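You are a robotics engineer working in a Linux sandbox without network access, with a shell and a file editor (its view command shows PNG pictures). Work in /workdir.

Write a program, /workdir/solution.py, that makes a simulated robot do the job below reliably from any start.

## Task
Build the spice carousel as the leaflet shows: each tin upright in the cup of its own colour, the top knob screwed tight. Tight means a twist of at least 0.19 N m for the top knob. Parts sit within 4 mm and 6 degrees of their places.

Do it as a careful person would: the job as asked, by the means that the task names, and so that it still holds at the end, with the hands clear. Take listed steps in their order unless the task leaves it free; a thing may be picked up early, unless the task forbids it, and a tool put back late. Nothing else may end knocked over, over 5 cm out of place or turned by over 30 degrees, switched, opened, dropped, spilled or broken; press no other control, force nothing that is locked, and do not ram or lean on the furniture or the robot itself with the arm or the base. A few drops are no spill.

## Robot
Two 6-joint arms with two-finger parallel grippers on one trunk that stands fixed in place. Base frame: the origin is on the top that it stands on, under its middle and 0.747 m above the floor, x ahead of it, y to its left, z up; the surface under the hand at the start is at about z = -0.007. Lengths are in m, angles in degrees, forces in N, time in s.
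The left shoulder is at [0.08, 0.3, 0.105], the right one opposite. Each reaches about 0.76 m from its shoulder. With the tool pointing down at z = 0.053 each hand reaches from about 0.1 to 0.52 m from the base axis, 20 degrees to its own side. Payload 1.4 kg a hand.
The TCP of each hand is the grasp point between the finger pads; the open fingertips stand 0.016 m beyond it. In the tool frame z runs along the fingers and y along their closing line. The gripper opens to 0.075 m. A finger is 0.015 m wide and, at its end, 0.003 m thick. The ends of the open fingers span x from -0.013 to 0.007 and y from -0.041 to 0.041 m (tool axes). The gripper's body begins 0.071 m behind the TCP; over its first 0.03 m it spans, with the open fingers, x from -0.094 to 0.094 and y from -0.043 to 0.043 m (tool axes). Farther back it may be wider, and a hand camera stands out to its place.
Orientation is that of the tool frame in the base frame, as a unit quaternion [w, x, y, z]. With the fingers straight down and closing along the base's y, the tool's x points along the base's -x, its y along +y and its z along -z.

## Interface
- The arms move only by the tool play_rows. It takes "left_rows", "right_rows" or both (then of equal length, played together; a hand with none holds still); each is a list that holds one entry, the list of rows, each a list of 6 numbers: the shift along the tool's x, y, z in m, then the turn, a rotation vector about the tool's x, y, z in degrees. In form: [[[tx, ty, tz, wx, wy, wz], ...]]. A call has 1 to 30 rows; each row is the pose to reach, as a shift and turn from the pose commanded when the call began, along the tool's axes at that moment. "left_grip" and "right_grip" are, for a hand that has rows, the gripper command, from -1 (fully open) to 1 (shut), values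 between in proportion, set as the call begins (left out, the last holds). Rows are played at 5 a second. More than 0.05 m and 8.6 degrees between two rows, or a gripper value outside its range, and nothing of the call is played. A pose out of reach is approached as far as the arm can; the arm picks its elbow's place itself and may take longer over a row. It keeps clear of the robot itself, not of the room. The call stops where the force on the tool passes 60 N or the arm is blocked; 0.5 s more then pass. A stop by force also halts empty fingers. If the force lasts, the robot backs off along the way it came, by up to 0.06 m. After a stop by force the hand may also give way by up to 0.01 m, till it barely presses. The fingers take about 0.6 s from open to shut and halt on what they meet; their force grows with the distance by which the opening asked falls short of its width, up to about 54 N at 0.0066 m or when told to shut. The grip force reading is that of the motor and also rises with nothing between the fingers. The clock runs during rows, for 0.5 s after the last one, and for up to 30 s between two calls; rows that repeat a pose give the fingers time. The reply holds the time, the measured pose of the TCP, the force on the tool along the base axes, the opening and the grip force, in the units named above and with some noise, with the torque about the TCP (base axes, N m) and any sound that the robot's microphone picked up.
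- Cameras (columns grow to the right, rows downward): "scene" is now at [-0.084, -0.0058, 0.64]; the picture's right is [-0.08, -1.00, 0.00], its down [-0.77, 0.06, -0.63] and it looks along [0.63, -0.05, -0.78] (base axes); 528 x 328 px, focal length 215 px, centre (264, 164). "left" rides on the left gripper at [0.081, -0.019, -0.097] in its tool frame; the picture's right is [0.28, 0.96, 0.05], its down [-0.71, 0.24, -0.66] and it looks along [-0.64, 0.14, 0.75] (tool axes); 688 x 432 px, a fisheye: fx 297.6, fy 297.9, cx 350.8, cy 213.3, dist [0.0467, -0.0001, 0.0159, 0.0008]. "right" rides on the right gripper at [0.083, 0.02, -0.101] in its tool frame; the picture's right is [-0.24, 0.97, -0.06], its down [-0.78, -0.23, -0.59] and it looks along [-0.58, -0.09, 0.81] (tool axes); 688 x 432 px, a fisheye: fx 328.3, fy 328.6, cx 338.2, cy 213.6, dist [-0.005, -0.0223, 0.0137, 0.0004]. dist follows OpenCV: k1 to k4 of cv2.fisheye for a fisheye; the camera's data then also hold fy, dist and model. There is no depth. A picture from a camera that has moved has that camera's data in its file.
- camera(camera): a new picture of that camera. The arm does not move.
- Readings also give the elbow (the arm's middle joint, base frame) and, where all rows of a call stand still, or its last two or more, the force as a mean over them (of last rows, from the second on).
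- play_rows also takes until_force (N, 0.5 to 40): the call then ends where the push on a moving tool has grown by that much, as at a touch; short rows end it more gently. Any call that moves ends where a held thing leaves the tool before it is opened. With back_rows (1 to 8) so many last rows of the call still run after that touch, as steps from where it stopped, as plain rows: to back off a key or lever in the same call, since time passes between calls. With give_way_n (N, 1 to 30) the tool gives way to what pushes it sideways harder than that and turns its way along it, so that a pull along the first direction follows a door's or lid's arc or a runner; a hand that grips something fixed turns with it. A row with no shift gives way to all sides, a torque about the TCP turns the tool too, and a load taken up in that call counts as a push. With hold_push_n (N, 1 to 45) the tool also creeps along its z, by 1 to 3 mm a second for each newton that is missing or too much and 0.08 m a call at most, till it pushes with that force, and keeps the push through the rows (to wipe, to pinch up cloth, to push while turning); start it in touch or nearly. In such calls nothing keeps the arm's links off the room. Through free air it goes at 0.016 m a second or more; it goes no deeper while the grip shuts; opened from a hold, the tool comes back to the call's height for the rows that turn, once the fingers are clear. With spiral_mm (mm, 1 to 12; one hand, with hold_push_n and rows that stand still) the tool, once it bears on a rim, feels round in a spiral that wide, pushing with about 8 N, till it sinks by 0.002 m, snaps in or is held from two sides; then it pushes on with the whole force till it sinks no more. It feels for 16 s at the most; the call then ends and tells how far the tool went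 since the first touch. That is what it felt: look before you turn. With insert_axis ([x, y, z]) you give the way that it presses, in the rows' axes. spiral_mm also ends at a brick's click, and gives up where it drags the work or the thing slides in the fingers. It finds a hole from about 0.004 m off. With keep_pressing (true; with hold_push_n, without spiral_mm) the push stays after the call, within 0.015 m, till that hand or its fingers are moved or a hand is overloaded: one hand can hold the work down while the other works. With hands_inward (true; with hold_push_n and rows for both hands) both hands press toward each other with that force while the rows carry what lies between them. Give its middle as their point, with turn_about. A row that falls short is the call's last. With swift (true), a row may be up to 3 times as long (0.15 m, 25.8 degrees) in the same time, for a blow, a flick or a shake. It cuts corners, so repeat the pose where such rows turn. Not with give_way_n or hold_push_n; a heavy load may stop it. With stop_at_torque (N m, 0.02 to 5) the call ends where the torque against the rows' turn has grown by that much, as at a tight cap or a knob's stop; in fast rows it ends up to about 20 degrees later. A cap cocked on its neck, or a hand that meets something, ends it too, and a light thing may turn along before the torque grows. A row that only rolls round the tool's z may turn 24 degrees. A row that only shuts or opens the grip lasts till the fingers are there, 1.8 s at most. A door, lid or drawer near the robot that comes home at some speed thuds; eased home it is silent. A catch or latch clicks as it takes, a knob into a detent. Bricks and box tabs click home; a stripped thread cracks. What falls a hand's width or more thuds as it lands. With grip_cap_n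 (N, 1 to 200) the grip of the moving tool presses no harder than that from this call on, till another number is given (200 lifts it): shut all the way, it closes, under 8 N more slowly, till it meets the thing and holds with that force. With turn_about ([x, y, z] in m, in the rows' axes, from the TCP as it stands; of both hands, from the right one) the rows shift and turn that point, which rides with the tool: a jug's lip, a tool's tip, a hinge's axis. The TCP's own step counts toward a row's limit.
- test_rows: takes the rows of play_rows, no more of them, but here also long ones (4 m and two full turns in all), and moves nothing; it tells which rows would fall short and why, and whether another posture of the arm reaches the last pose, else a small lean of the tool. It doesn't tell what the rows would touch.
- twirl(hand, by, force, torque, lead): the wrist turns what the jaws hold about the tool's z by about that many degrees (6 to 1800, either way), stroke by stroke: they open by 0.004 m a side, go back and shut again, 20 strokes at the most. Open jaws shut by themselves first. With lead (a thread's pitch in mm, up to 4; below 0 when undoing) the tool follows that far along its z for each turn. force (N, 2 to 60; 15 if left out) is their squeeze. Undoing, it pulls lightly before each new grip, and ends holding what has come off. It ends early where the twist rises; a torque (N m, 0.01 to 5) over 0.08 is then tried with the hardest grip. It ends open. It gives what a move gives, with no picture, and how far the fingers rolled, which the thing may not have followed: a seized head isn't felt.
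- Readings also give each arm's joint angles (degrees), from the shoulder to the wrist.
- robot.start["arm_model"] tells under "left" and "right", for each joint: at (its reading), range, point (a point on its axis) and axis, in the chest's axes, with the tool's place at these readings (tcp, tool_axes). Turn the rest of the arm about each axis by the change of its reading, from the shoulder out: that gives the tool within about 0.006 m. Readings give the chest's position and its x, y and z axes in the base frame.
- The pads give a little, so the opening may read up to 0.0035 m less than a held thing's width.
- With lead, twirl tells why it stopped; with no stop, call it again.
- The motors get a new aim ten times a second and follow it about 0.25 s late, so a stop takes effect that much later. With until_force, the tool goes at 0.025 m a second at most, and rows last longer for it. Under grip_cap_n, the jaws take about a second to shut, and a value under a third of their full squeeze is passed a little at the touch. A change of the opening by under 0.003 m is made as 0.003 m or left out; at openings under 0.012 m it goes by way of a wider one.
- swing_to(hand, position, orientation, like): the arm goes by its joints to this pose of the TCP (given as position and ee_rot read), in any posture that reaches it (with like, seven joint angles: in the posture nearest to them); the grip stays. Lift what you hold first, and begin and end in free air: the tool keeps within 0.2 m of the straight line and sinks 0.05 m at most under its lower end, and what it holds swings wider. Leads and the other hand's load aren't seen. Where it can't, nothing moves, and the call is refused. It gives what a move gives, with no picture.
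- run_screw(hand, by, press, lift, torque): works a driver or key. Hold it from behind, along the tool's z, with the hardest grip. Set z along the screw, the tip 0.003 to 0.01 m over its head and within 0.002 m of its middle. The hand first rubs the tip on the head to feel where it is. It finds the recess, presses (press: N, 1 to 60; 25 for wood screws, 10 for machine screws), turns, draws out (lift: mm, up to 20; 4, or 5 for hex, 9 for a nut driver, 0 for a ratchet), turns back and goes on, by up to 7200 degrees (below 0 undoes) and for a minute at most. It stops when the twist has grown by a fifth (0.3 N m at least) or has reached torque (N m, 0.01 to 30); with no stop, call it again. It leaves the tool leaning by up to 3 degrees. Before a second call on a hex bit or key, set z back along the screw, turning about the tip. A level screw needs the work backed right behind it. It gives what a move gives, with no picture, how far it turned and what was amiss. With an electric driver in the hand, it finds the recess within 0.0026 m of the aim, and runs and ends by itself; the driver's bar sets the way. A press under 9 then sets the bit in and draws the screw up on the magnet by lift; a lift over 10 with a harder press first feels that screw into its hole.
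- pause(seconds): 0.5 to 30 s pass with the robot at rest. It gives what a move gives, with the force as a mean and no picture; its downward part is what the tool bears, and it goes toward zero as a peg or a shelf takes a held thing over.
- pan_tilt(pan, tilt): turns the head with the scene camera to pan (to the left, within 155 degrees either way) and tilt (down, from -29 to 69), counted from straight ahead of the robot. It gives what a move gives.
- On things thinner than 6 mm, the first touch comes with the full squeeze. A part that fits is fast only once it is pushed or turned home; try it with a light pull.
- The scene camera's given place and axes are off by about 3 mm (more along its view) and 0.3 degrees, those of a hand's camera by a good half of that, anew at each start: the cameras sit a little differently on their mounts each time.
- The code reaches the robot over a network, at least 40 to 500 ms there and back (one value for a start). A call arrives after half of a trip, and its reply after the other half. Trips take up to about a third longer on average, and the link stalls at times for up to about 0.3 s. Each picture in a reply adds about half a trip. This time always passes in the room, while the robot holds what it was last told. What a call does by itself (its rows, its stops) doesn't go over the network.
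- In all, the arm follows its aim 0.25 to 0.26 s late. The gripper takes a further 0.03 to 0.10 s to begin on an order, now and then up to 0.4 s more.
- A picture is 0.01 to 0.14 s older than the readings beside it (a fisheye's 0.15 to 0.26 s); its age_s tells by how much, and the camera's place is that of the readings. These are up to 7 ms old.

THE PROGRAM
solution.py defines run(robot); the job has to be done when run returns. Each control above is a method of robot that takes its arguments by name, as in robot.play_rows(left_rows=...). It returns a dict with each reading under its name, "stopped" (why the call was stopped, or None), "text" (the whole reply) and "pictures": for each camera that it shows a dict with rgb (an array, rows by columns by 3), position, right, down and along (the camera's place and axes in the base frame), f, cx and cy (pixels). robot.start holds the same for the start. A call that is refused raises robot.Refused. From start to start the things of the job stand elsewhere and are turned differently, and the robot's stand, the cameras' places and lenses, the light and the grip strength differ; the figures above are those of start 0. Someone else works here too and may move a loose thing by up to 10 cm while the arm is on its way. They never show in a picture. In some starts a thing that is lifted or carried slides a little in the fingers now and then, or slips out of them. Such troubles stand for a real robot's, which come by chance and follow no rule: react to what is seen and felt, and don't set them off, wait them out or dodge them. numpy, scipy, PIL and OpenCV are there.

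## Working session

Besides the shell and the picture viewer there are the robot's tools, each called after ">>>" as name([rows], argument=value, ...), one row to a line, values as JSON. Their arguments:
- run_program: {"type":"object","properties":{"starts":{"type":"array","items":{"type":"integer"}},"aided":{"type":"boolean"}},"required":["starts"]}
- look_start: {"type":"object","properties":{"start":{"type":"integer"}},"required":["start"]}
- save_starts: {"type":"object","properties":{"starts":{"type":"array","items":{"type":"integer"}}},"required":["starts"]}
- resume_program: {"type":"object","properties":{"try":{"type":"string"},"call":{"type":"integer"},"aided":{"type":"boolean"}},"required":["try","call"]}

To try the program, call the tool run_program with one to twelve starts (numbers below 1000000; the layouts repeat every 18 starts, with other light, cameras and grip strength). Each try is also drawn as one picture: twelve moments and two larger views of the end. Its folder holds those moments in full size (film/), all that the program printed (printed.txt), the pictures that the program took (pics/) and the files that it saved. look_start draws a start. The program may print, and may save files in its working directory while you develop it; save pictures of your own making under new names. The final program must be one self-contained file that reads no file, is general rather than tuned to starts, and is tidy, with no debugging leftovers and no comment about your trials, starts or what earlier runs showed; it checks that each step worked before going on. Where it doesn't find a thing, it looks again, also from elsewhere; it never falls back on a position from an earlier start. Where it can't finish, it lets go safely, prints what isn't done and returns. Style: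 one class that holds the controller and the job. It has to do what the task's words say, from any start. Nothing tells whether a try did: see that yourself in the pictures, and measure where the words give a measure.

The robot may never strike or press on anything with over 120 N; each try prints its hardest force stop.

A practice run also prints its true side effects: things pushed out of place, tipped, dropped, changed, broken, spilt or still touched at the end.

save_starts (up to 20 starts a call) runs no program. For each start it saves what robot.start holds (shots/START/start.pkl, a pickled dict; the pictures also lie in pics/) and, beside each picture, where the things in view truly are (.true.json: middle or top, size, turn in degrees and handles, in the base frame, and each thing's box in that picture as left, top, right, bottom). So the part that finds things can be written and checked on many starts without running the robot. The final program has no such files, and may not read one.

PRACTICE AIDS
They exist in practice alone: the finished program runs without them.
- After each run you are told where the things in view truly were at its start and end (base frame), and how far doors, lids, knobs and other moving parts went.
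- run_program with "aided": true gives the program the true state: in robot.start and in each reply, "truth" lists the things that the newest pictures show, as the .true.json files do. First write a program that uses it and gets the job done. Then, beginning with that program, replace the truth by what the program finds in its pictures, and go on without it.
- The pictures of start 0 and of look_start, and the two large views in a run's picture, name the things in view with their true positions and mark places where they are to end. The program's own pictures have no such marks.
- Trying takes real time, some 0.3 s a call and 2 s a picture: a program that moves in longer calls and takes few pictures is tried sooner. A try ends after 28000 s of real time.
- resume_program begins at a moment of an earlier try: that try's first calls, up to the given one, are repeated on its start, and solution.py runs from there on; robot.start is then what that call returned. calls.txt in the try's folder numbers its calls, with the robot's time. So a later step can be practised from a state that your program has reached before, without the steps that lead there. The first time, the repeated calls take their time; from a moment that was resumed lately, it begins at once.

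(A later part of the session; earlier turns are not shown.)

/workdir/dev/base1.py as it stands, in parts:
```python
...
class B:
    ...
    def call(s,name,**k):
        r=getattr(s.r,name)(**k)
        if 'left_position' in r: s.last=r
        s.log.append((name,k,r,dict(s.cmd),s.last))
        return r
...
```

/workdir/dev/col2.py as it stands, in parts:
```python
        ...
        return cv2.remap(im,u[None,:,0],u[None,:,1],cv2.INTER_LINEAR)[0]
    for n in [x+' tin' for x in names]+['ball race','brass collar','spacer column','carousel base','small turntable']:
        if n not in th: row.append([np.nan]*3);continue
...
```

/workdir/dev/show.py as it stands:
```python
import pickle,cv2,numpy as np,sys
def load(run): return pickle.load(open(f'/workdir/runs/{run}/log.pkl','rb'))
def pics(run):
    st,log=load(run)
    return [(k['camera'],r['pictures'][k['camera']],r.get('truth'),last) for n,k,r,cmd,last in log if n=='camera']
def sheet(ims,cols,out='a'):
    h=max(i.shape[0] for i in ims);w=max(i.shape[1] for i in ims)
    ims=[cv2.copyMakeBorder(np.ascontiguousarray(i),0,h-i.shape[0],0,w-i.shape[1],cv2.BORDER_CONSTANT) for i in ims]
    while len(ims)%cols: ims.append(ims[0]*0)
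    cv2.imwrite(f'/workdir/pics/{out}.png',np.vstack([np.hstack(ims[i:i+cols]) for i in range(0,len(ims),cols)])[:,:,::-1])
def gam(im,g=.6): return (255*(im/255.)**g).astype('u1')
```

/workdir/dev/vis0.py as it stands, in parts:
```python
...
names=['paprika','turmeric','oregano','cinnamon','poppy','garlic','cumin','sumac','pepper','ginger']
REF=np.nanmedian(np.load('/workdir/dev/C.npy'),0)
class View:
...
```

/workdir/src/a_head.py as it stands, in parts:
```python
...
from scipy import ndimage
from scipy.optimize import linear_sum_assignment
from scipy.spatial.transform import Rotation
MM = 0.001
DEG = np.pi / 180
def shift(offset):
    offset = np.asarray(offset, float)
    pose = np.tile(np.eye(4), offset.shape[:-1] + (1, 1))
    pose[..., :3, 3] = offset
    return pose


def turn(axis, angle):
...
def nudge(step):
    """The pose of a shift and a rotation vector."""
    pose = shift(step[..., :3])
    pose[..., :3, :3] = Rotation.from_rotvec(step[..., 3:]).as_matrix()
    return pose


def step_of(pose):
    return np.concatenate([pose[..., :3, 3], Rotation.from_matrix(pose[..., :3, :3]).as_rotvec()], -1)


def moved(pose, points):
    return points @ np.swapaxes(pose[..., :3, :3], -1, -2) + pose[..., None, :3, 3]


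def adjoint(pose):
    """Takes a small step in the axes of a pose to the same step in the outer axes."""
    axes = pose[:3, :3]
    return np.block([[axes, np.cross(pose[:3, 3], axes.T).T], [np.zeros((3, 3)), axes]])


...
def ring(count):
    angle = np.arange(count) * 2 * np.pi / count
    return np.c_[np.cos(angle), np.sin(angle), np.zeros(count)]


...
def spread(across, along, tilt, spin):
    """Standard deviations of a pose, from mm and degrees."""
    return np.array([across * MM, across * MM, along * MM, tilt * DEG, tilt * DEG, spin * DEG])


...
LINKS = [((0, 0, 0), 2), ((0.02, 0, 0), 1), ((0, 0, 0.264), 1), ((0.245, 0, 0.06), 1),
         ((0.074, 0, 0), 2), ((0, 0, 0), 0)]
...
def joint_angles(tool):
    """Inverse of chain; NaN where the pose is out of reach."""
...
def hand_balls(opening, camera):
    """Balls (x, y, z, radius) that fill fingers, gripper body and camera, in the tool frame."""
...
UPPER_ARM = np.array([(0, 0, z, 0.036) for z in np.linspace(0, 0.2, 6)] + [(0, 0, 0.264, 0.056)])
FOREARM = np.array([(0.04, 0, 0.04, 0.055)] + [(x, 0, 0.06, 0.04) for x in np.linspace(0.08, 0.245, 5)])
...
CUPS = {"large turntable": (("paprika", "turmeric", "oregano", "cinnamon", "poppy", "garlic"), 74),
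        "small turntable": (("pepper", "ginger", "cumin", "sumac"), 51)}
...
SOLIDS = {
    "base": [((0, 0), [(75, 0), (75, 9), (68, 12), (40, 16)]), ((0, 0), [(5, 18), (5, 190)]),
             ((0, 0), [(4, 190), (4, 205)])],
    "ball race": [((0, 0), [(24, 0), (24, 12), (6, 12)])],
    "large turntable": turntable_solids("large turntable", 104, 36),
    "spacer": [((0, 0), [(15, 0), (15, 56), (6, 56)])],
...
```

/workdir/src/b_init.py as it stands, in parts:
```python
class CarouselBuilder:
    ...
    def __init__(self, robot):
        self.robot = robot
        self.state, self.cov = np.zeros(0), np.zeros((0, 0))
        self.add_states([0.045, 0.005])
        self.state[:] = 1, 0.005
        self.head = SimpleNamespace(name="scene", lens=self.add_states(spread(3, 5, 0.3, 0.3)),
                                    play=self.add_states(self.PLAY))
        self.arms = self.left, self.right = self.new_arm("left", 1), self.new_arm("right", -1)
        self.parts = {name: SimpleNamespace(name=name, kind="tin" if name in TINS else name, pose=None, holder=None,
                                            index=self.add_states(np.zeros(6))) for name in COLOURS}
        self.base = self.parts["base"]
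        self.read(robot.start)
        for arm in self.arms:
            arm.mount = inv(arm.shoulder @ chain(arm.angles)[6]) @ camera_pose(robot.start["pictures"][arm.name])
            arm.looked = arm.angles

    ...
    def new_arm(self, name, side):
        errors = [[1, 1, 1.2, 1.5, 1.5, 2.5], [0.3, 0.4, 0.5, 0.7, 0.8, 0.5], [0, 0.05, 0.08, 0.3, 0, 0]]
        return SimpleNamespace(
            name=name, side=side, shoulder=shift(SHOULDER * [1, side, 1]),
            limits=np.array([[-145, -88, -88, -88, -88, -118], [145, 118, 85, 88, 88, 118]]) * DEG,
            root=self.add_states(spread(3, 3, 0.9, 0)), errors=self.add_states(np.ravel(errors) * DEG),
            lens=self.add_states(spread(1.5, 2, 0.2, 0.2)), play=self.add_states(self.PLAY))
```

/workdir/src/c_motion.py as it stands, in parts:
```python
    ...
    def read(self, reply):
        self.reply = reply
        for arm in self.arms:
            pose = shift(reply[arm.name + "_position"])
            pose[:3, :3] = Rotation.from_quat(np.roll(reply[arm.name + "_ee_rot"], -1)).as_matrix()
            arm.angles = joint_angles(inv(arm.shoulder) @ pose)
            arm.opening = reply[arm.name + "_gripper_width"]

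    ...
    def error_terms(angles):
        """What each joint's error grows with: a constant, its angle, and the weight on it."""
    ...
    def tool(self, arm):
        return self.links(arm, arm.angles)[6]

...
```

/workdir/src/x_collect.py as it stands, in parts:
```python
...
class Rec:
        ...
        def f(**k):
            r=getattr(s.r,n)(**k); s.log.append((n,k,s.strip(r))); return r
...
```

View /workdir/pics/a.png

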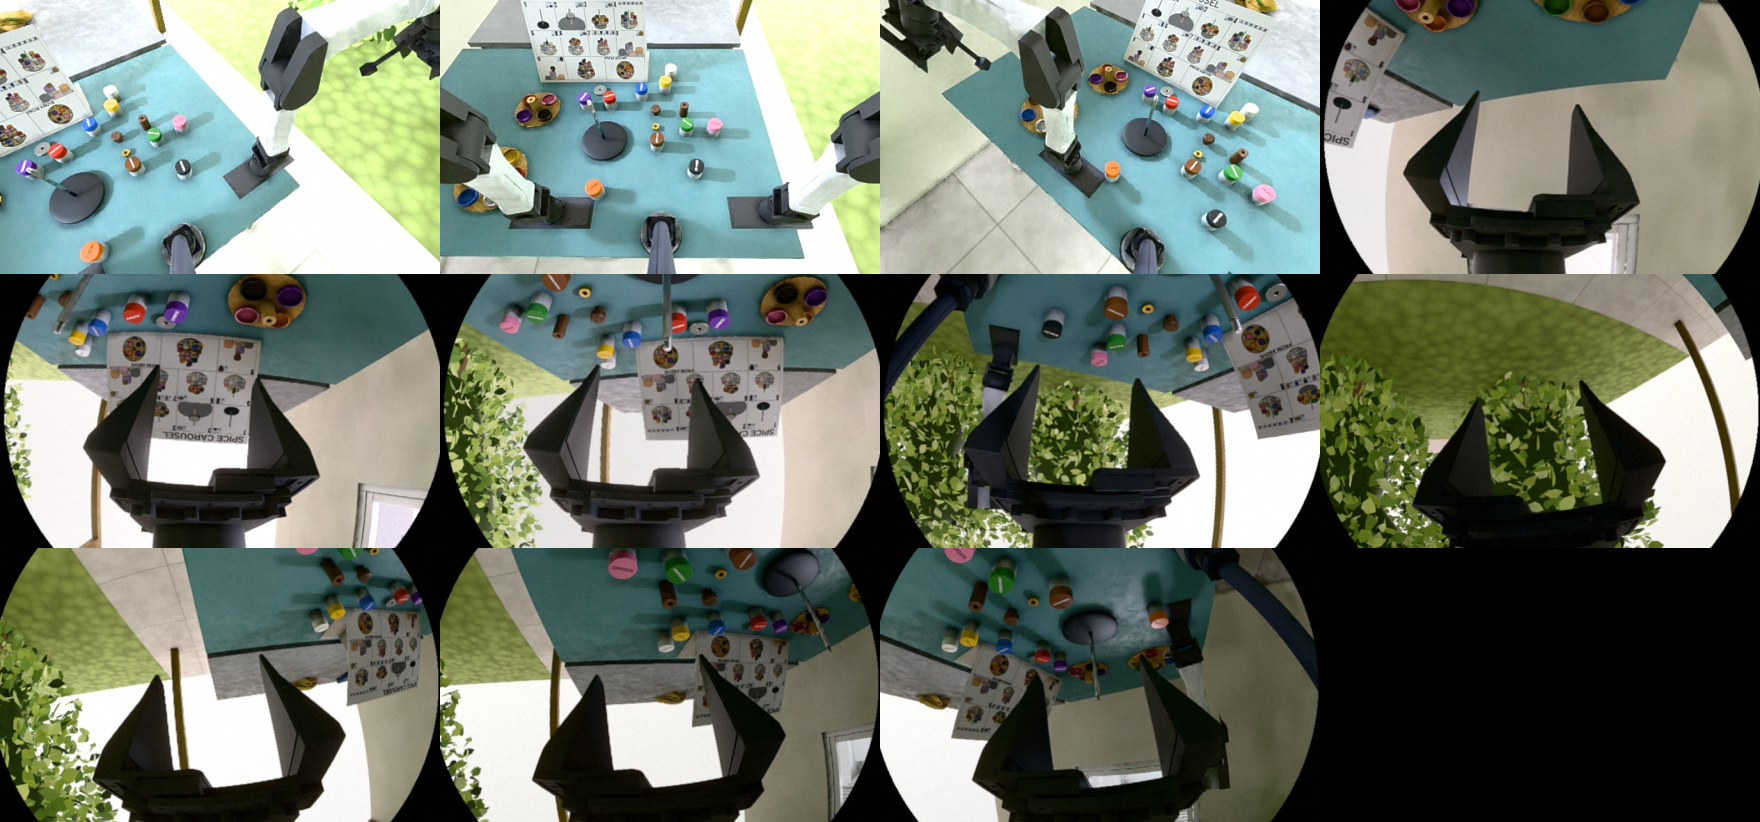

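```bash
cd /workdir/src && cat > a_shapes.py <<'E'


def edge_model(solids):
    """Points on all rims (place, tangent, normals of both faces) and on all flanks of these solids."""
    rims, flanks = [], []
    for axis, profile in solids:
        profile = np.array(profile, float)
        faces = np.diff(np.vstack([(0, profile[0, 1]), profile, (0, profile[-1, 1])]), axis=0)
        normals = faces[:, ::-1] * [1, -1] / norm(faces, axis=1)[:, None]
        for k, (radius, z) in enumerate(profile):
            bend = normals[k] @ normals[k + 1]
            for out in ring(int(np.clip(1.7 * radius, 16, 64))):
                rims.append([*(out * radius + [*axis, z]) * MM, -out[1], out[0], 0, not 0.3 < bend < 0.9999,
                             *out[:2] * normals[k, 0], normals[k, 1], *out[:2] * normals[k + 1, 0], normals[k + 1, 1]])
            if k and profile[k - 1, 0] == radius:
                heights = np.linspace(profile[k - 1, 1], z, min(int(faces[k, 1] / 3), 30) + 1)[1:-1]
                flanks += [(*axis, height, side * radius) for height in heights for side in (-1, 1)]
    return np.array(rims), np.array(flanks) * MM


def cylinders(solids, inner):
    """The cylinders (x, y, radius, foot, top) inside or around these solids."""
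    result = []
    for axis, profile in solids:
        widest = max(radius for radius, _ in profile)
        heights = [z for radius, z in profile if radius == widest or not inner]
        result.append((*axis, widest, min(heights), max(heights)))
    return np.array(result) * MM


def shape_of(solids):
    rims, flanks = edge_model(solids)
    hull = cylinders(solids, False)
    shell = np.vstack([ring(int(r / 0.002) + 3) * r + [x, y, z] for x, y, radius, foot, top in hull
                       for r in np.arange(radius, 0, -0.018) for z in (foot, top)])
    return SimpleNamespace(rims=rims, flanks=flanks, core=cylinders(solids, True), hull=hull, shell=shell,
                           radius=hull[:, 2].max(), height=hull[:, 4].max())


SHAPES = {kind: shape_of(solids) for kind, solids in SOLIDS.items()}


def behind(eye, points, solids, slack):
    """Which points these cylinders, grown by the slack, hide from the eye."""
    ray = (points - eye)[:, None]
    start = eye[:2] - solids[:, :2]
    a, b = (ray[..., :2] ** 2).sum(-1) + 1e-12, (ray[..., :2] * start).sum(-1)
    half = np.sqrt(np.maximum(b ** 2 - a * ((start ** 2).sum(-1) - (solids[:, 2] + slack) ** 2), 0))
    ends = [(z - eye[2]) / (ray[..., 2] + 1e-12) for z in (solids[:, 3] - slack, solids[:, 4] + slack)]
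    enter = np.maximum(np.maximum((-b - half) / a, np.minimum(*ends)), 0)
    leave = np.minimum(np.minimum((-b + half) / a, np.maximum(*ends)), 1)
    return (enter < leave).any(1)


def outline(kind, eye):
    """Points and tangents of the edges that a part shows to an eye, in the part's own frame."""
    shape = SHAPES[kind]
    rims, flanks = shape.rims, shape.flanks
    sight = eye - rims[:, :3]
    sight /= norm(sight, axis=1)[:, None]
    lower, upper = (sight * rims[:, 7:10]).sum(1), (sight * rims[:, 10:13]).sum(1)
    rims = rims[(lower * upper < 0) | (rims[:, 6] > 0) & (lower > 0.15) & (upper > 0.15)]
    sight = eye[:2] - flanks[:, :2]
    radius = abs(flanks[:, 3])
    angle = (np.arctan2(sight[:, 1], sight[:, 0])
             + np.sign(flanks[:, 3]) * np.arccos(np.minimum(radius / norm(sight, axis=1), 1)))
    sides = flanks[:, :3] + radius[:, None] * np.c_[np.cos(angle), np.sin(angle), 0 * angle]
    sides = sides[norm(sight, axis=1) > radius + 0.15 * abs(eye[2])]
    points = np.vstack([rims[:, :3], sides])
    tangents = np.vstack([rims[:, 3:6], np.tile([0, 0, 1], (len(sides), 1))])
    seen = ~behind(eye, points, shape.core, -0.5 * MM)
    return points[seen], tangents[seen]


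# ---------------------------------------------------------------- pictures


def camera_pose(picture):
    pose = shift(picture["position"])
    pose[:3, :3] = Rotation.from_matrix(np.c_[picture["right"], picture["down"], picture["along"]]).as_matrix()
    return pose


def pixels(view, points):
    picture = view.picture
    local = (points - view.pose[:3, 3]) @ view.pose[:3, :3]
    if "dist" in picture:
        off = np.hypot(local[..., 0], local[..., 1]) + 1e-12
        angle = np.arctan2(off, local[..., 2])
        scale = angle * np.polyval([*picture["dist"][::-1], 1], np.minimum(angle ** 2, 2)) / off
    else:
        scale = 1 / np.maximum(local[..., 2], 1e-3)
    focal = picture["f"], picture.get("fy", picture["f"])
    return local[..., :2] * scale[..., None] * focal + (picture["cx"] - 0.5, picture["cy"] - 0.5)


def pixels_and_normals(view, points, tangents):
    at = pixels(view, points)
    along = pixels(view, points + 0.1 * MM * tangents) - at
    return at, along[..., ::-1] * [1, -1] / (norm(along, axis=-1, keepdims=True) + 1e-12)


def sample(image, at):
    """Values of an image at these pixels, zero outside."""
    flat = at.reshape(-1, 2).astype(np.float32)
    rows = np.pad(flat, ((0, 512 - len(flat) % 512), (0, 0))).reshape(-1, 512, 2)
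    values = cv2.remap(image, rows, None, cv2.INTER_LINEAR)
    return values.reshape((-1,) + image.shape[2:])[:len(flat)].reshape(at.shape[:-1] + image.shape[2:])


def grain_of(rgb):
    """The direction of the edge at each pixel, as a doubled angle, of length 0 (none) to 1 (clear)."""
    image = cv2.GaussianBlur(np.log(rgb + 30), (0, 0), 0.7)
    dx, dy = cv2.Scharr(image, -1, 1, 0) / 32, cv2.Scharr(image, -1, 0, 1) / 32
    strength = (dx ** 2 + dy ** 2).sum(2)
    floor = 5 * np.median(strength) + 0.015 ** 2
    return np.dstack([(dx ** 2 - dy ** 2).sum(2), 2 * (dx * dy).sum(2)]) / (strength + floor)[..., None]


def agreement(grain, at, normals):
    """1 where the picture has an edge with this normal, about 0 in clutter or on plain ground."""
    found = sample(grain, at)
    nx, ny = normals[..., 0], normals[..., 1]
    return found[..., 0] * (nx ** 2 - ny ** 2) + found[..., 1] * 2 * nx * ny


def nearest_edges(view, at, normals, reach):
    """How far along each normal the picture's edge lies, and how much it can be trusted."""
    offsets = np.arange(-reach - 1.5, reach + 1.6, 0.5)
    line = at[:, None] + offsets[:, None] * normals[:, None]
    aside = normals[:, None, ::-1] * [1, -1]
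    values = sum(sample(view.rgb, line + k * aside) for k in (-1, 0, 1)) / 3
    contrast, offsets = norm(values[:, 4:] - values[:, :-4], axis=2), offsets[3:-3]
    before, middle, after = contrast[:, :-2], contrast[:, 1:-1], contrast[:, 2:]
    peaks = middle * (middle >= before) * (middle > after)
    best = np.arange(len(at)), (np.sqrt(peaks) * np.exp(-(offsets / reach) ** 2)).argmax(1)
    bulge = np.maximum(2 * middle[best] - before[best] - after[best], 1e-6)
    offset = offsets[best[1]] + np.clip(0.25 * (after[best] - before[best]) / bulge, -0.25, 0.25)
    trust = np.maximum(agreement(view.grain, at + offset[:, None] * normals, normals), 0) ** 2
    return offset, trust * peaks[best] / (peaks[best] + 15)
E
cat > d_track.py <<'E'

    # ------------------------------------------------------------ what is known of the parts

    @property
    def size(self):
        return self.state[self.SIZE]

    def known(self):
        return [part for part in self.parts.values() if part.pose is not None]

    def frame_of(self, holder):
        """The pose of the table (None), of an arm's tool or of a part."""
        if holder is None:
            return np.eye(4)
        return self.frame_of(holder.holder) @ holder.pose if holder.name in self.parts else self.tool(holder)

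    def scaled(self, part):
        """Takes a part's nominal shape to where it is."""
        return self.frame_of(part) @ np.diag([self.size] * 3 + [1])

    def place_of(self, part, height=0.0):
        return (self.scaled(part) @ [0, 0, height, 1])[:3]

    def attach(self, part, holder, pose, deviations):
        """Notes that a part has this pose and from now on moves with the holder."""
        part.holder, part.pose = holder, inv(self.frame_of(holder)) @ pose
        self.cov[part.index] = self.cov[:, part.index] = 0
        self.doubt(part, deviations)

    def doubt(self, part, deviations):
        self.cov[part.index, part.index] += np.diag(deviations ** 2)

    def influence(self, thing):
        """How the state moves a part, an arm's tool or the head, as steps in the table's axes."""
        if thing is not None and thing.name in self.parts:
            result = self.influence(thing.holder)
            result[:, thing.index] = adjoint(self.frame_of(thing))
            return result
        result = np.zeros((6, len(self.state)))
        result[2, self.LIFT] = thing is not None
        if thing is self.head:
            result[:, thing.play] = adjoint(thing.mount)
        elif thing is not None:
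            links = self.links(thing, thing.angles)
            joints = np.stack([adjoint(pose)[:, 3 + axis] for pose, (_, axis) in zip(links, LINKS)], 1)
            result[:, thing.errors] = (joints[:, None] * self.error_terms(thing.angles)).reshape(6, -1)
            result[:, thing.root], result[:, thing.play] = adjoint(self.root(thing)), adjoint(links[6])
        return result

    def eye(self, camera):
        if camera is self.head:
            stand = shift([0, 0, self.state[self.LIFT]]) @ camera.mount @ nudge(self.state[camera.play])
        else:
            stand = self.tool(camera) @ camera.mount
        return stand @ nudge(self.state[camera.lens])

    def relative_influence(self, view, part):
        """How the state moves a part (or the table) against a camera, and changes its size."""
        result = self.influence(part) - self.influence(view.camera)
        result[:, view.camera.lens] = -adjoint(view.pose)
        return np.vstack([result, np.eye(1, len(self.state), self.SIZE)])

    def arm_balls(self, arm, links, opening):
        """Balls that fill the upper arm, the forearm with the wrist, and the hand."""
        wrist = np.array([(0.035, 0, 0, 0.04), (0.074, 0, 0.02, 0.045)])
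        return [np.concatenate([moved(pose, balls[:, :3]), 0 * pose[..., None, 3, 3:] + balls[:, 3:]], -1)
                for pose, balls in ((links[1], UPPER_ARM), (links[2], FOREARM), (links[3], wrist),
                                    (links[6], hand_balls(opening, arm.mount[:3, 3])))]

    def present_balls(self, arm):
        return np.vstack(self.arm_balls(arm, self.links(arm, arm.angles), arm.opening))

    # ------------------------------------------------------------ measuring in pictures

    def picture(self, camera):
        picture = self.robot.camera(camera=camera.name)["pictures"][camera.name]
        if camera is self.head:
            camera.mount, kept = camera_pose(picture), 0
        else:
            camera.angles = joint_angles(inv(camera.shoulder) @ camera_pose(picture) @ inv(camera.mount))
            kept = 0.85 * np.exp(-norm(camera.angles - camera.looked) / (50 * DEG))
            camera.looked = camera.angles
        self.state[camera.play] *= kept
        self.cov[camera.play] *= kept
        self.cov[:, camera.play] *= kept
        self.cov[camera.play, camera.play] += (1 - kept ** 2) * np.diag(self.PLAY ** 2)
        rgb = picture["rgb"].astype(np.float32)
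        rows, columns = np.indices(rgb.shape[:2])
        frame = np.hypot(columns - picture["cx"], rows - picture["cy"]) < (1.0 if "dist" in picture else 9) * picture["f"]
        mast = [(0, 0, z, 0.034) for z in np.arange(0, 0.58, 0.03)]
        return SimpleNamespace(camera=camera, picture=picture, rgb=rgb, grain=grain_of(rgb), pose=self.eye(camera),
                               frame=ndimage.binary_erosion(frame, iterations=4).astype(np.float32), match={},
                               balls=np.vstack([mast] + [self.present_balls(arm) for arm in self.arms]))

    def in_sight(self, view, points, part):
        """Which of a part's points neither the picture's border, the robot nor another part hides."""
        seen = sample(view.frame, pixels(view, points)) > 0.5
        if not seen.any():
            return seen
        eye = view.pose[:3, 3]
        ray, balls = points - eye, view.balls[:, :3] - eye
        length = norm(ray, axis=1)[:, None]
        along = ray / length @ balls.T
        seen &= ~((along > 0) & (along < length) & ((balls ** 2).sum(1) - along ** 2 < view.balls[:, 3] ** 2)).any(1)
        for other in self.known():
            if other is not part:
                local = moved(inv(self.scaled(other)), np.vstack([eye, points]))
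                seen &= ~behind(local[0], local[1:], SHAPES[other.kind].core, 0.3 * MM)
        return seen

    def edges_of(self, view, part):
        """The visible edge points of a part, their tangents, and their share of its outline."""
        pose = self.scaled(part)
        points, tangents = outline(part.kind, (inv(pose) @ view.pose)[:3, 3])
        points = moved(pose, points)
        seen = self.in_sight(view, points, part)
        return points[seen], tangents[seen] @ pose[:3, :3].T, seen.mean()

    @staticmethod
    def slopes(view, points, origin):
        """How the pixels of these points move with a step (6) and with the size about the origin (1)."""
        slope = np.stack([pixels(view, points + 1e-5 * axis) - pixels(view, points) for axis in np.eye(3)], -1) / 1e-5
        return np.concatenate([slope, np.cross(points[:, None], slope), slope @ (points - origin)[..., None]], -1)

    def align(self, view, points, tangents, cov):
        """Searches the likely steps for the one that lays these edges best on the picture's."""
        every = len(points) // 250 + 1
        points, tangents = points[::every], tangents[::every]
        about = shift(points.mean(0))
        values, vectors = np.linalg.eigh(cov[:6, :6])
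        root = vectors * np.sqrt(np.maximum(values, 0))
        at, normals = pixels_and_normals(view, points, tangents)
        effect = (normals[..., None] * self.slopes(view, points, points)[..., :6]).sum(1) @ root
        _, reach, ways = np.linalg.svd(effect / np.sqrt(len(points)), full_matrices=False)
        if reach[0] < 0.6:
            return np.eye(4)
        root = adjoint(inv(about)) @ root @ ways.T
        random = np.random.default_rng(0)
        best, blur = np.zeros((1, 6)), np.clip(reach[0] / 3, 1, 3.5)
        count = int(np.clip(60 * np.prod(np.maximum(reach / blur, 1)), 150, 2500))
        for width, blur in ((1e3, blur), (1.5 * blur, blur), (blur, (blur + 1) / 2), (1.2, 1), (0.6, 0.7)):
            noise = random.normal(size=(count, 6)) * np.minimum(width / (reach + 1e-9), 1.5 if width > 100 else 0.4)
            tries = np.vstack([best, best[np.arange(count) % len(best)] + noise])
            poses = about @ nudge(tries @ root.T) @ inv(about)
            score = agreement(cv2.GaussianBlur(view.grain, (0, 0), blur), pixels(view, moved(poses, points)), normals)
            order = np.argsort(0.004 * (tries ** 2).sum(1) - score.mean(1) * np.sqrt(blur))
            best, count = tries[order[:6]], 150
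        return poses[order[0]]

    def fit(self, view, part, common):
        """Fits a part's outline. Gives the match and linear equations for the state, or None if hidden."""
        points, tangents, share = self.edges_of(view, part)
        if share < 0.25 or len(points) < 20:
            return None
        influence = self.relative_influence(view, part)
        cov = influence @ self.cov @ influence.T
        if common is None:
            pose = self.align(view, points, tangents, cov)
        else:
            own = self.influence(part) @ self.cov @ self.influence(part).T + np.diag(spread(2, 2, 0, 0) ** 2)
            pose = self.align(view, moved(common, points), tangents, own) @ common
        origin = self.place_of(part)
        about = adjoint(shift(origin))
        step = np.r_[about @ step_of(shift(-origin) @ pose @ shift(origin)), 0]
        for reach, tolerance in ((3, 1.2), (2, 0.8), (2, 0.5), (1.5, 0.5)):
            pose = shift(origin) @ nudge(inv(about) @ step[:6])
            now = moved(pose, (points - origin) * (1 + step[6] / self.size))
            at, normals = pixels_and_normals(view, now, tangents @ pose[:3, :3].T)
            offset, trust = nearest_edges(view, at, normals, reach)
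            slope = (normals[..., None] * self.slopes(view, now, pose[:3, 3])).sum(1)
            crowd = min(np.median(norm(np.diff(at, axis=0), axis=1)) / 5, 1)
            weight = np.sqrt(trust * crowd) / (1 + (offset / tolerance / 2) ** 2) / self.EDGE_NOISE
            rows, wanted = slope * weight[:, None], (offset + slope @ step) * weight
            step = np.linalg.solve(4 * cov @ rows.T @ rows + np.eye(7), 4 * cov @ rows.T @ wanted)
        basis, rows = np.linalg.qr(rows)
        blur = 0.15 * norm(view.pose[:3, 3] - origin) / view.picture["f"] + 0.05 * MM
        bias = np.r_[[blur] * 3, [blur / SHAPES[part.kind].radius] * 4]
        bias = np.c_[rows[:, :6] @ about, rows[:, 6]] * bias
        return SimpleNamespace(part=part, match=agreement(view.grain, at, normals).mean(), rows=rows @ influence,
                               wanted=basis.T @ wanted, noise=np.eye(7) + bias @ bias.T)

    def update(self, fits):
        """The Kalman update. Leaves out the fits that contradict the rest, and gives their parts."""
        odd = []
        while fits:
            rows = np.vstack([fit.rows for fit in fits])
            weight = inv(rows @ self.cov @ rows.T + block_diag(*[fit.noise for fit in fits]))
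            pull = weight @ np.concatenate([fit.wanted for fit in fits])
            blocks = [slice(7 * k, 7 * k + 7) for k in range(len(fits))]
            surprise = [pull[block] @ np.linalg.solve(weight[block, block], pull[block]) for block in blocks]
            if max(surprise) < self.SURPRISE:
                gain = self.cov @ rows.T
                self.state += gain @ pull
                self.cov -= gain @ weight @ gain.T
                self.cov = (self.cov + self.cov.T) / 2
                break
            odd.append(fits.pop(int(np.argmax(surprise))).part)
        for part in self.parts.values():
            if part.pose is not None:
                part.pose = part.pose @ nudge(self.state[part.index])
            self.state[part.index] = 0
        return odd

    def measure(self, view, parts=None):
        """Updates the state from a picture, and notes in it how well each visible part matched."""
        parts, common = parts or self.known(), None
        if view.camera is not self.head and not view.camera.aligned:
            edges = [self.edges_of(view, part) for part in parts]
            if sum(share > 0.6 for _, _, share in edges) < 4:
                return view
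            influence = self.relative_influence(view, None)
            common = self.align(view, np.vstack([edge[0] for edge in edges]), np.vstack([edge[1] for edge in edges]),
                                influence @ self.cov @ influence.T)
        fits = [fit for fit in (self.fit(view, part, common) for part in parts) if fit]
        view.match.update({fit.part.name: fit.match for fit in fits})
        good = [fit for fit in fits if fit.match > self.MATCH]
        if common is not None:
            if len(good) < 0.6 * len(fits):
                return view
            view.camera.aligned = True
        view.match.update({part.name: 0 for part in self.update(good)})
        view.pose = self.eye(view.camera)
        return view
E
sed -i 's/^from scipy.optimize/from scipy.linalg import block_diag\nfrom scipy.optimize/' a_head.py
sed -i 's/^    PLAY = .*/&\n    EDGE_NOISE = 0.35  # pixels\n    SURPRISE = 45  # chi-square beyond which a fit is not believed\n    MATCH = 0.42  # edge agreement from which a part counts as seen/; s/name=name, side=side, /name=name, side=side, aligned=False, /' b_init.py
cat > ../dev/off.py <<'E'
import sys,pickle,cv2,glob,time,numpy as np
sys.path.insert(0,'/workdir/dev')
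from show import sheet,gam
np.set_printoptions(suppress=True,linewidth=200,precision=3)
SRC=''.join(open(f).read() for f in sorted(glob.glob('/workdir/src/[a-w]_*.py')))
open('/tmp/sol.py','w').write(SRC);sys.path.insert(0,'/tmp')
import sol as S
from sol import *
class Replay:
    Refused=KeyError
    def __init__(s,run):
        s.d='/workdir/runs/'+run; s.log=pickle.load(open(s.d+'/log.pkl','rb')); s.start=s.get(0); s.i=0
        s.cams=[i for i,l in enumerate(s.log) if l[0]=='camera']
    def get(s,i):
        r=dict(s.log[i][2]); r['pictures']={k:{**v,'rgb':cv2.imread(f'{s.d}/pics/{i:03d}_{k}.png')[:,:,::-1]} for k,v in r['pictures'].items()}; return r
    def camera(s,camera): return s.get(s.i)
    def view(s,b,i):
        s.i=i; j=i
        while 'left_position' not in s.log[j][2]: j-=1
        b.read(s.log[j][2]); c=s.log[i][1]['camera']
        return b.picture({'scene':b.head,'left':b.left,'right':b.right}[c])
    def truth(s,upto=10**9):
        T={}
        for l in s.log[::-1]+s.log[:upto+1]:
            for t in l[2].get('truth') or []: T[short(t['name'])]=t
        T.pop('leaflet',0); return T
def short(n): return {'carousel base':'base','spacer column':'spacer','brass collar':'collar','top knob':'knob'}.get(n,n.replace(' tin',''))
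def draw(b,v,k=2,balls=False,g=.7):
    im=cv2.resize(gam(v.rgb,g),None,fx=k,fy=k,interpolation=cv2.INTER_CUBIC)
    for p in b.known():
        P=b.edges_of(v,p)[0]; m=v.match.get(p.name)
        for u in pixels(v,P): cv2.circle(im,tuple((((u+.5)*k-.5)*16).astype(int).tolist()),16,(255,255,0) if m is None else (0,255,255) if m>b.MATCH else (255,0,0),-1,cv2.LINE_AA,4)
    if balls:
        for B in v.balls:
            d=norm(B[:3]-v.pose[:3,3])
            if d>B[3]*1.5: cv2.circle(im,tuple((pixels(v,B[:3])*k).clip(-9999,9999).astype(int).tolist()),int(k*B[3]/d*v.picture['f']),(255,0,255))
    return im
E
cat > ../dev/t1.py <<'E'
from off import *
R=Replay('014_start42');b=CarouselBuilder(R);T=R.truth(0)
z0,z1=T['base']['foot_top_z'];b.state[0]=(z1-z0)/.205;b.state[1]=-z0
for n,t in T.items(): b.attach(b.parts[n],None,shift([*t['centre'][:2],0])@turn(2,t['yaw']*DEG),spread(2,0,0,3 if n in CUPS else 0))
ims=[]
for i in R.cams:
    t=time.time();v=R.view(b,i);b.measure(v);print(i,v.camera.name,round(time.time()-t,2),b.state[:2],{k[:4]:round(float(m),2) for k,m in v.match.items()});ims.append(draw(b,v,2,i==R.cams[4]))
sheet([ims[4][:,200:1100],ims[10][:,100:1000]],2)
E
cd ../dev && python t1.py
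```

```text
[ WARN:0@0.311] global loadsave.cpp:275 findDecoder imread_('/workdir/runs/014_start42/pics/008_scene.png'): can't open/read file: check file path/integrity
Traceback (most recent call last):
  File "/workdir/dev/t1.py", line 7, in <module>
    t=time.time();v=R.view(b,i);b.measure(v);print(i,v.camera.name,round(time.time()-t,2),b.state[:2],{k[:4]:round(float(m),2) for k,m in v.match.items()});ims.append(draw(b,v,2,i==R.cams[4]))
                    ~~~~~~^^^^^
  File "/workdir/dev/off.py", line 21, in view
    return b.picture({'scene':b.head,'left':b.left,'right':b.right}[c])
           ~~~~~~~~~^^^^^^^^^^^^^^^^^^^^^^^^^^^^^^^^^^^^^^^^^^^^^^^^^^^
  File "/tmp/sol.py", line 568, in picture
    picture = self.robot.camera(camera=camera.name)["pictures"][camera.name]
              ~~~~~~~~~~~~~~~~~^^^^^^^^^^^^^^^^^^^^
  File "/workdir/dev/off.py", line 16, in camera
    def camera(s,camera): return s.get(s.i)
                                 ~~~~~^^^^^
  File "/workdir/dev/off.py", line 15, in get
    r=dict(s.log[i][2]); r['pictures']={k:{**v,'rgb':cv2.imread(f'{s.d}/pics/{i:03d}_{k}.png')[:,:,::-1]} for k,v in r['pictures'].items()}; return r
                                                     ~~~~~~~~~~~~~~~~~~~~~~~~~~~~~~~~~~~~~~~~~^^^^^^^^^^
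TypeError: 'NoneType' object is not subscriptable
```

View /workdir/pics/a.png

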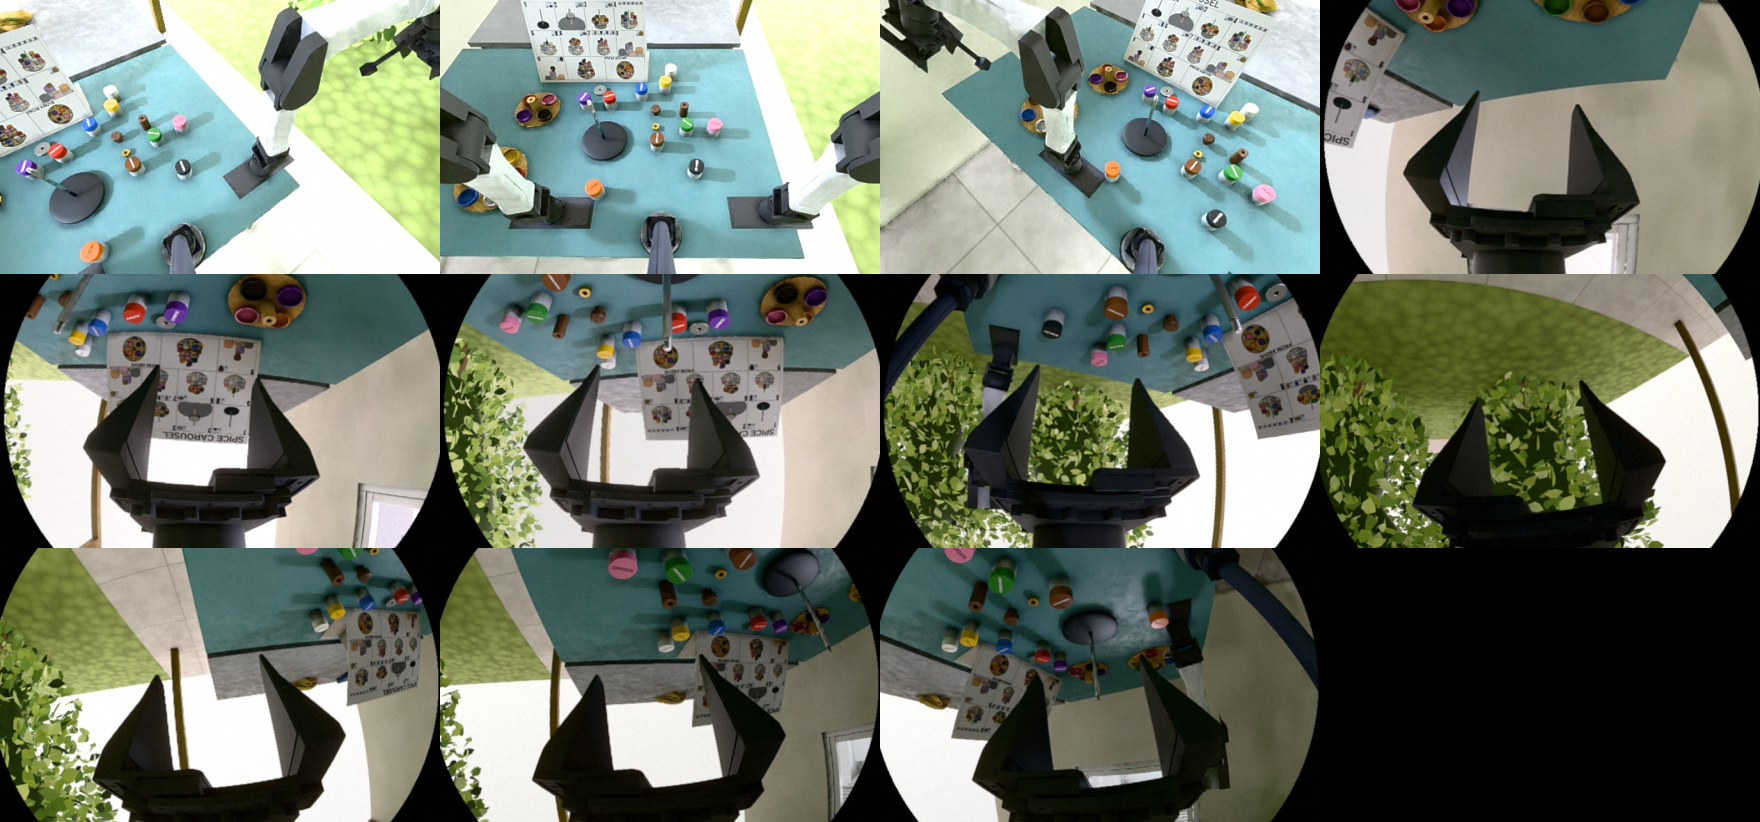

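```bash
cd /workdir/dev && ls ../runs/014_start42/pics | grep png | tr '\n' ' '; python - <<'E'
s=open('off.py').read()
s=s.replace("""cv2.imread(f'{s.d}/pics/{i:03d}_{k}.png')""","""cv2.imread(s.files[s.cams.index(i)] if i else f'{s.d}/pics/000_{k}.png')""")
s=s.replace("""if l[0]=='camera']""","""if l[0]=='camera']; s.files=sorted(glob.glob(s.d+'/pics/*.png'),key=lambda f:int(f.split('/')[-1].split('_')[0]))[3:]""")
open('off.py','w').write(s)
E
python t1.py
```

```text
000_left.png 000_right.png 000_scene.png 010_scene.png 012_scene.png 014_scene.png 016_left.png 026_left.png 028_left.png 038_left.png 043_right.png 046_right.png 048_right.png 051_right.png 8 scene 0.11 [0.989 0.003] {'turm': 0.59, 'oreg': 0.64, 'garl': 0.61, 'cumi': 0.83, 'pepp': 0.72, 'ging': 0.58, 'spac': 0.82}
10 scene 0.13 [0.989 0.002] {'cumi': 0.82, 'suma': 0.6, 'pepp': 0.68, 'ging': 0.72, 'base': 0.62, 'ball': 0.75, 'larg': 0.23, 'smal': 0.26}
12 scene 0.14 [0.988 0.002] {'papr': 0.7, 'turm': 0.58, 'cinn': 0.76, 'popp': 0.62, 'cumi': 0.84, 'suma': 0.7, 'base': 0.59, 'ball': 0.7, 'larg': 0.41, 'smal': 0.23, 'coll': 0.68}
14 left 0.04 [0.988 0.002] {}
22 left 0.15 [0.987 0.004] {'papr': 0.7, 'turm': 0.74, 'popp': 0.7, 'garl': 0.66, 'suma': 0.83, 'ball': 0.74, 'smal': 0.24}
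24 left 0.23 [0.982 0.004] {'papr': 0.66, 'turm': 0.71, 'oreg': 0.73, 'cinn': 0.83, 'popp': 0.69, 'garl': 0.67, 'suma': 0.76, 'ging': 0.57, 'base': 0.57, 'ball': 0.71, 'smal': 0.18, 'spac': 0.82, 'coll': 0.86}
32 left 0.16 [0.982 0.003] {'turm': 0.69, 'oreg': 0.6, 'cinn': 0.7, 'popp': 0.62, 'garl': 0.67, 'pepp': 0.71, 'ging': 0.54, 'base': 0.21, 'spac': 0.78, 'coll': 0.83}
36 right 0.04 [0.982 0.003] {}
38 right 0.12 [0.98  0.003] {'turm': 0.7, 'popp': 0.65, 'garl': 0.68, 'spac': 0.84}
40 right 0.22 [0.981 0.002] {'papr': 0.73, 'turm': 0.72, 'oreg': 0.75, 'cinn': 0.83, 'popp': 0.62, 'garl': 0.7, 'suma': 0.79, 'ging': 0.85, 'base': 0.6, 'ball': 0.43, 'smal': 0.33, 'spac': 0.84, 'coll': 0.82}
42 right 0.23 [0.981 0.002] {'papr': 0.67, 'turm': 0.69, 'oreg': 0.67, 'cinn': 0.71, 'popp': 0.6, 'garl': 0.72, 'cumi': 0.79, 'suma': 0.81, 'base': 0.6, 'ball': 0.47, 'larg': 0.19, 'smal': 0.24, 'spac': 0.86, 'coll': 0.83}
```

View /workdir/pics/a.png

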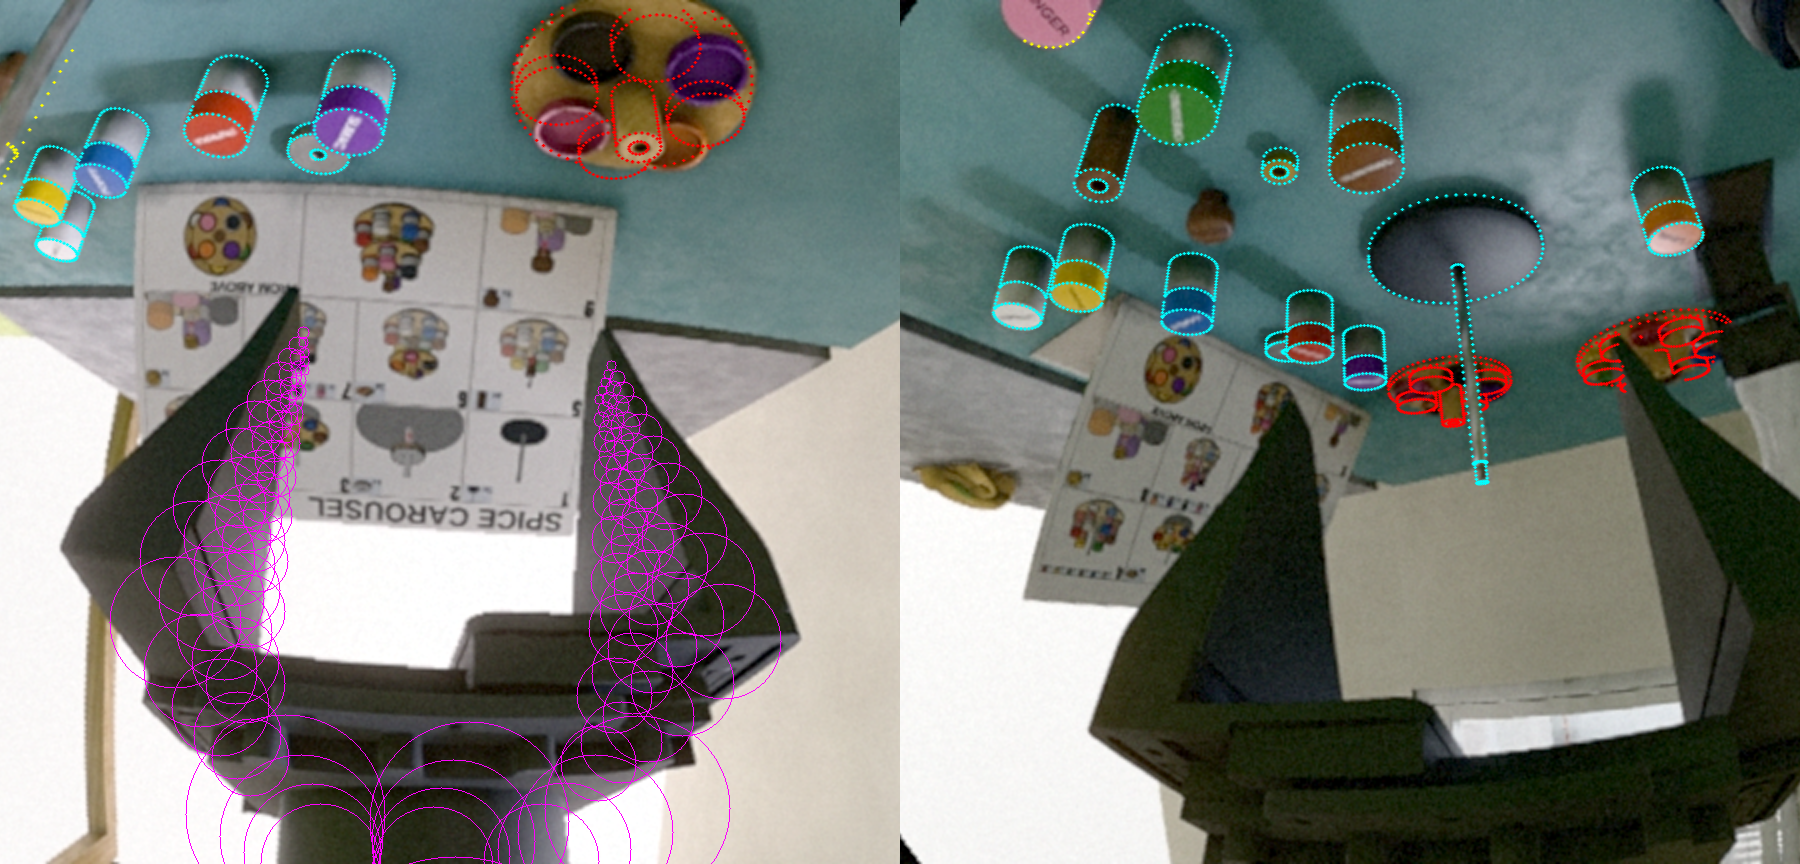

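```bash
cd /workdir/dev && head -16 ../runs/014_start42/calls.txt | tr '\n' ';'; python -c "
from off import *
R=Replay('014_start42')
for i in R.cams[:3]: print(R.log[i][2]['pictures']['scene']['position'])"
```

```text
1 0.8 s swing_to;2 3.3 s play_rows;3 8.9 s play_rows;4 9.7 s swing_to;5 12.2 s play_rows;6 17.8 s play_rows;7 19.6 s pan_tilt;8 19.7 s camera;9 21.2 s pan_tilt;10 21.2 s camera;11 22.8 s pan_tilt;12 22.9 s camera;13 26.1 s play_rows;14 26.1 s camera;15 27.1 s play_rows;16 28.1 s play_rows;[-0.104 -0.04   0.631]
[-0.091  0.     0.631]
[-0.107  0.044  0.631]
```

```bash
cd /workdir/dev && cat > t2.py <<'E'
from off import *
from scipy.optimize import least_squares
import show
R=Replay('014_start42');b=CarouselBuilder(R)
v=R.view(b,R.cams[4]);v.pose=b.left.mount;print(v.pose[:3,3])
for n,a,c in [('tip',(295,286),(607,329)),('outer',(62,547),(800,635)),('inner',(185,525),(693,575)),('outer2',(80,500),(765,540)),('far',(272,570),(574,600)),('farroot',(258,650),(574,690)),('rail',(145,678),(710,710))]:
    u=(np.array([a,c])+[200,0])/2
    f=lambda p:(pixels(v,np.array([p*[1,-1,1],p]))-u).ravel()
    r=least_squares(f,[0,.04,0]);print(n,r.x*1000,r.fun.round(1))
P=show.pics('006_start37')
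def crop(p,x,y,w=130,g=.45): 
    im=p[1]['rgb'];im=cv2.copyMakeBorder(im,200,200,200,200,cv2.BORDER_CONSTANT)
    return cv2.resize(gam(im[200+y-w//2:200+y+w//2,200+x-w//2:200+x+w//2],g),(600,600),interpolation=cv2.INTER_CUBIC)
v=R.view(b,R.cams[2]);v2=R.view(b,R.cams[0])
v.balls=v.balls[20:];im=draw(b,v,5,True,.45)[:600,:600]
sheet([crop(P[14-2],345,270,220),im,crop((0,{'rgb':v.rgb}),60,60,120)],3)
E
python t2.py
```

```text
[ 0.077 -0.012 -0.098]
tip [ 7.591 35.599  9.63 ] [-0.   0.2  0.  -0.2]
outer [  7.213  56.65  -62.713] [ -1.7   9.1  -0.7 -11.3]
inner [  1.864  41.705 -50.634] [-0.4  2.8  0.  -3.2]
outer2 [ -5.936  66.782 -40.968] [ 0.6 -4.  -0.1  4.8]
far [-35.487  34.103 -35.566] [-0.2  2.1  0.1 -2.2]
farroot [-50.368  36.97  -50.367] [-0.7  5.6 -0.1 -6.1]
rail [-10.627  46.32  -71.369] [-0.4  2.5 -0.3 -2.9]
```

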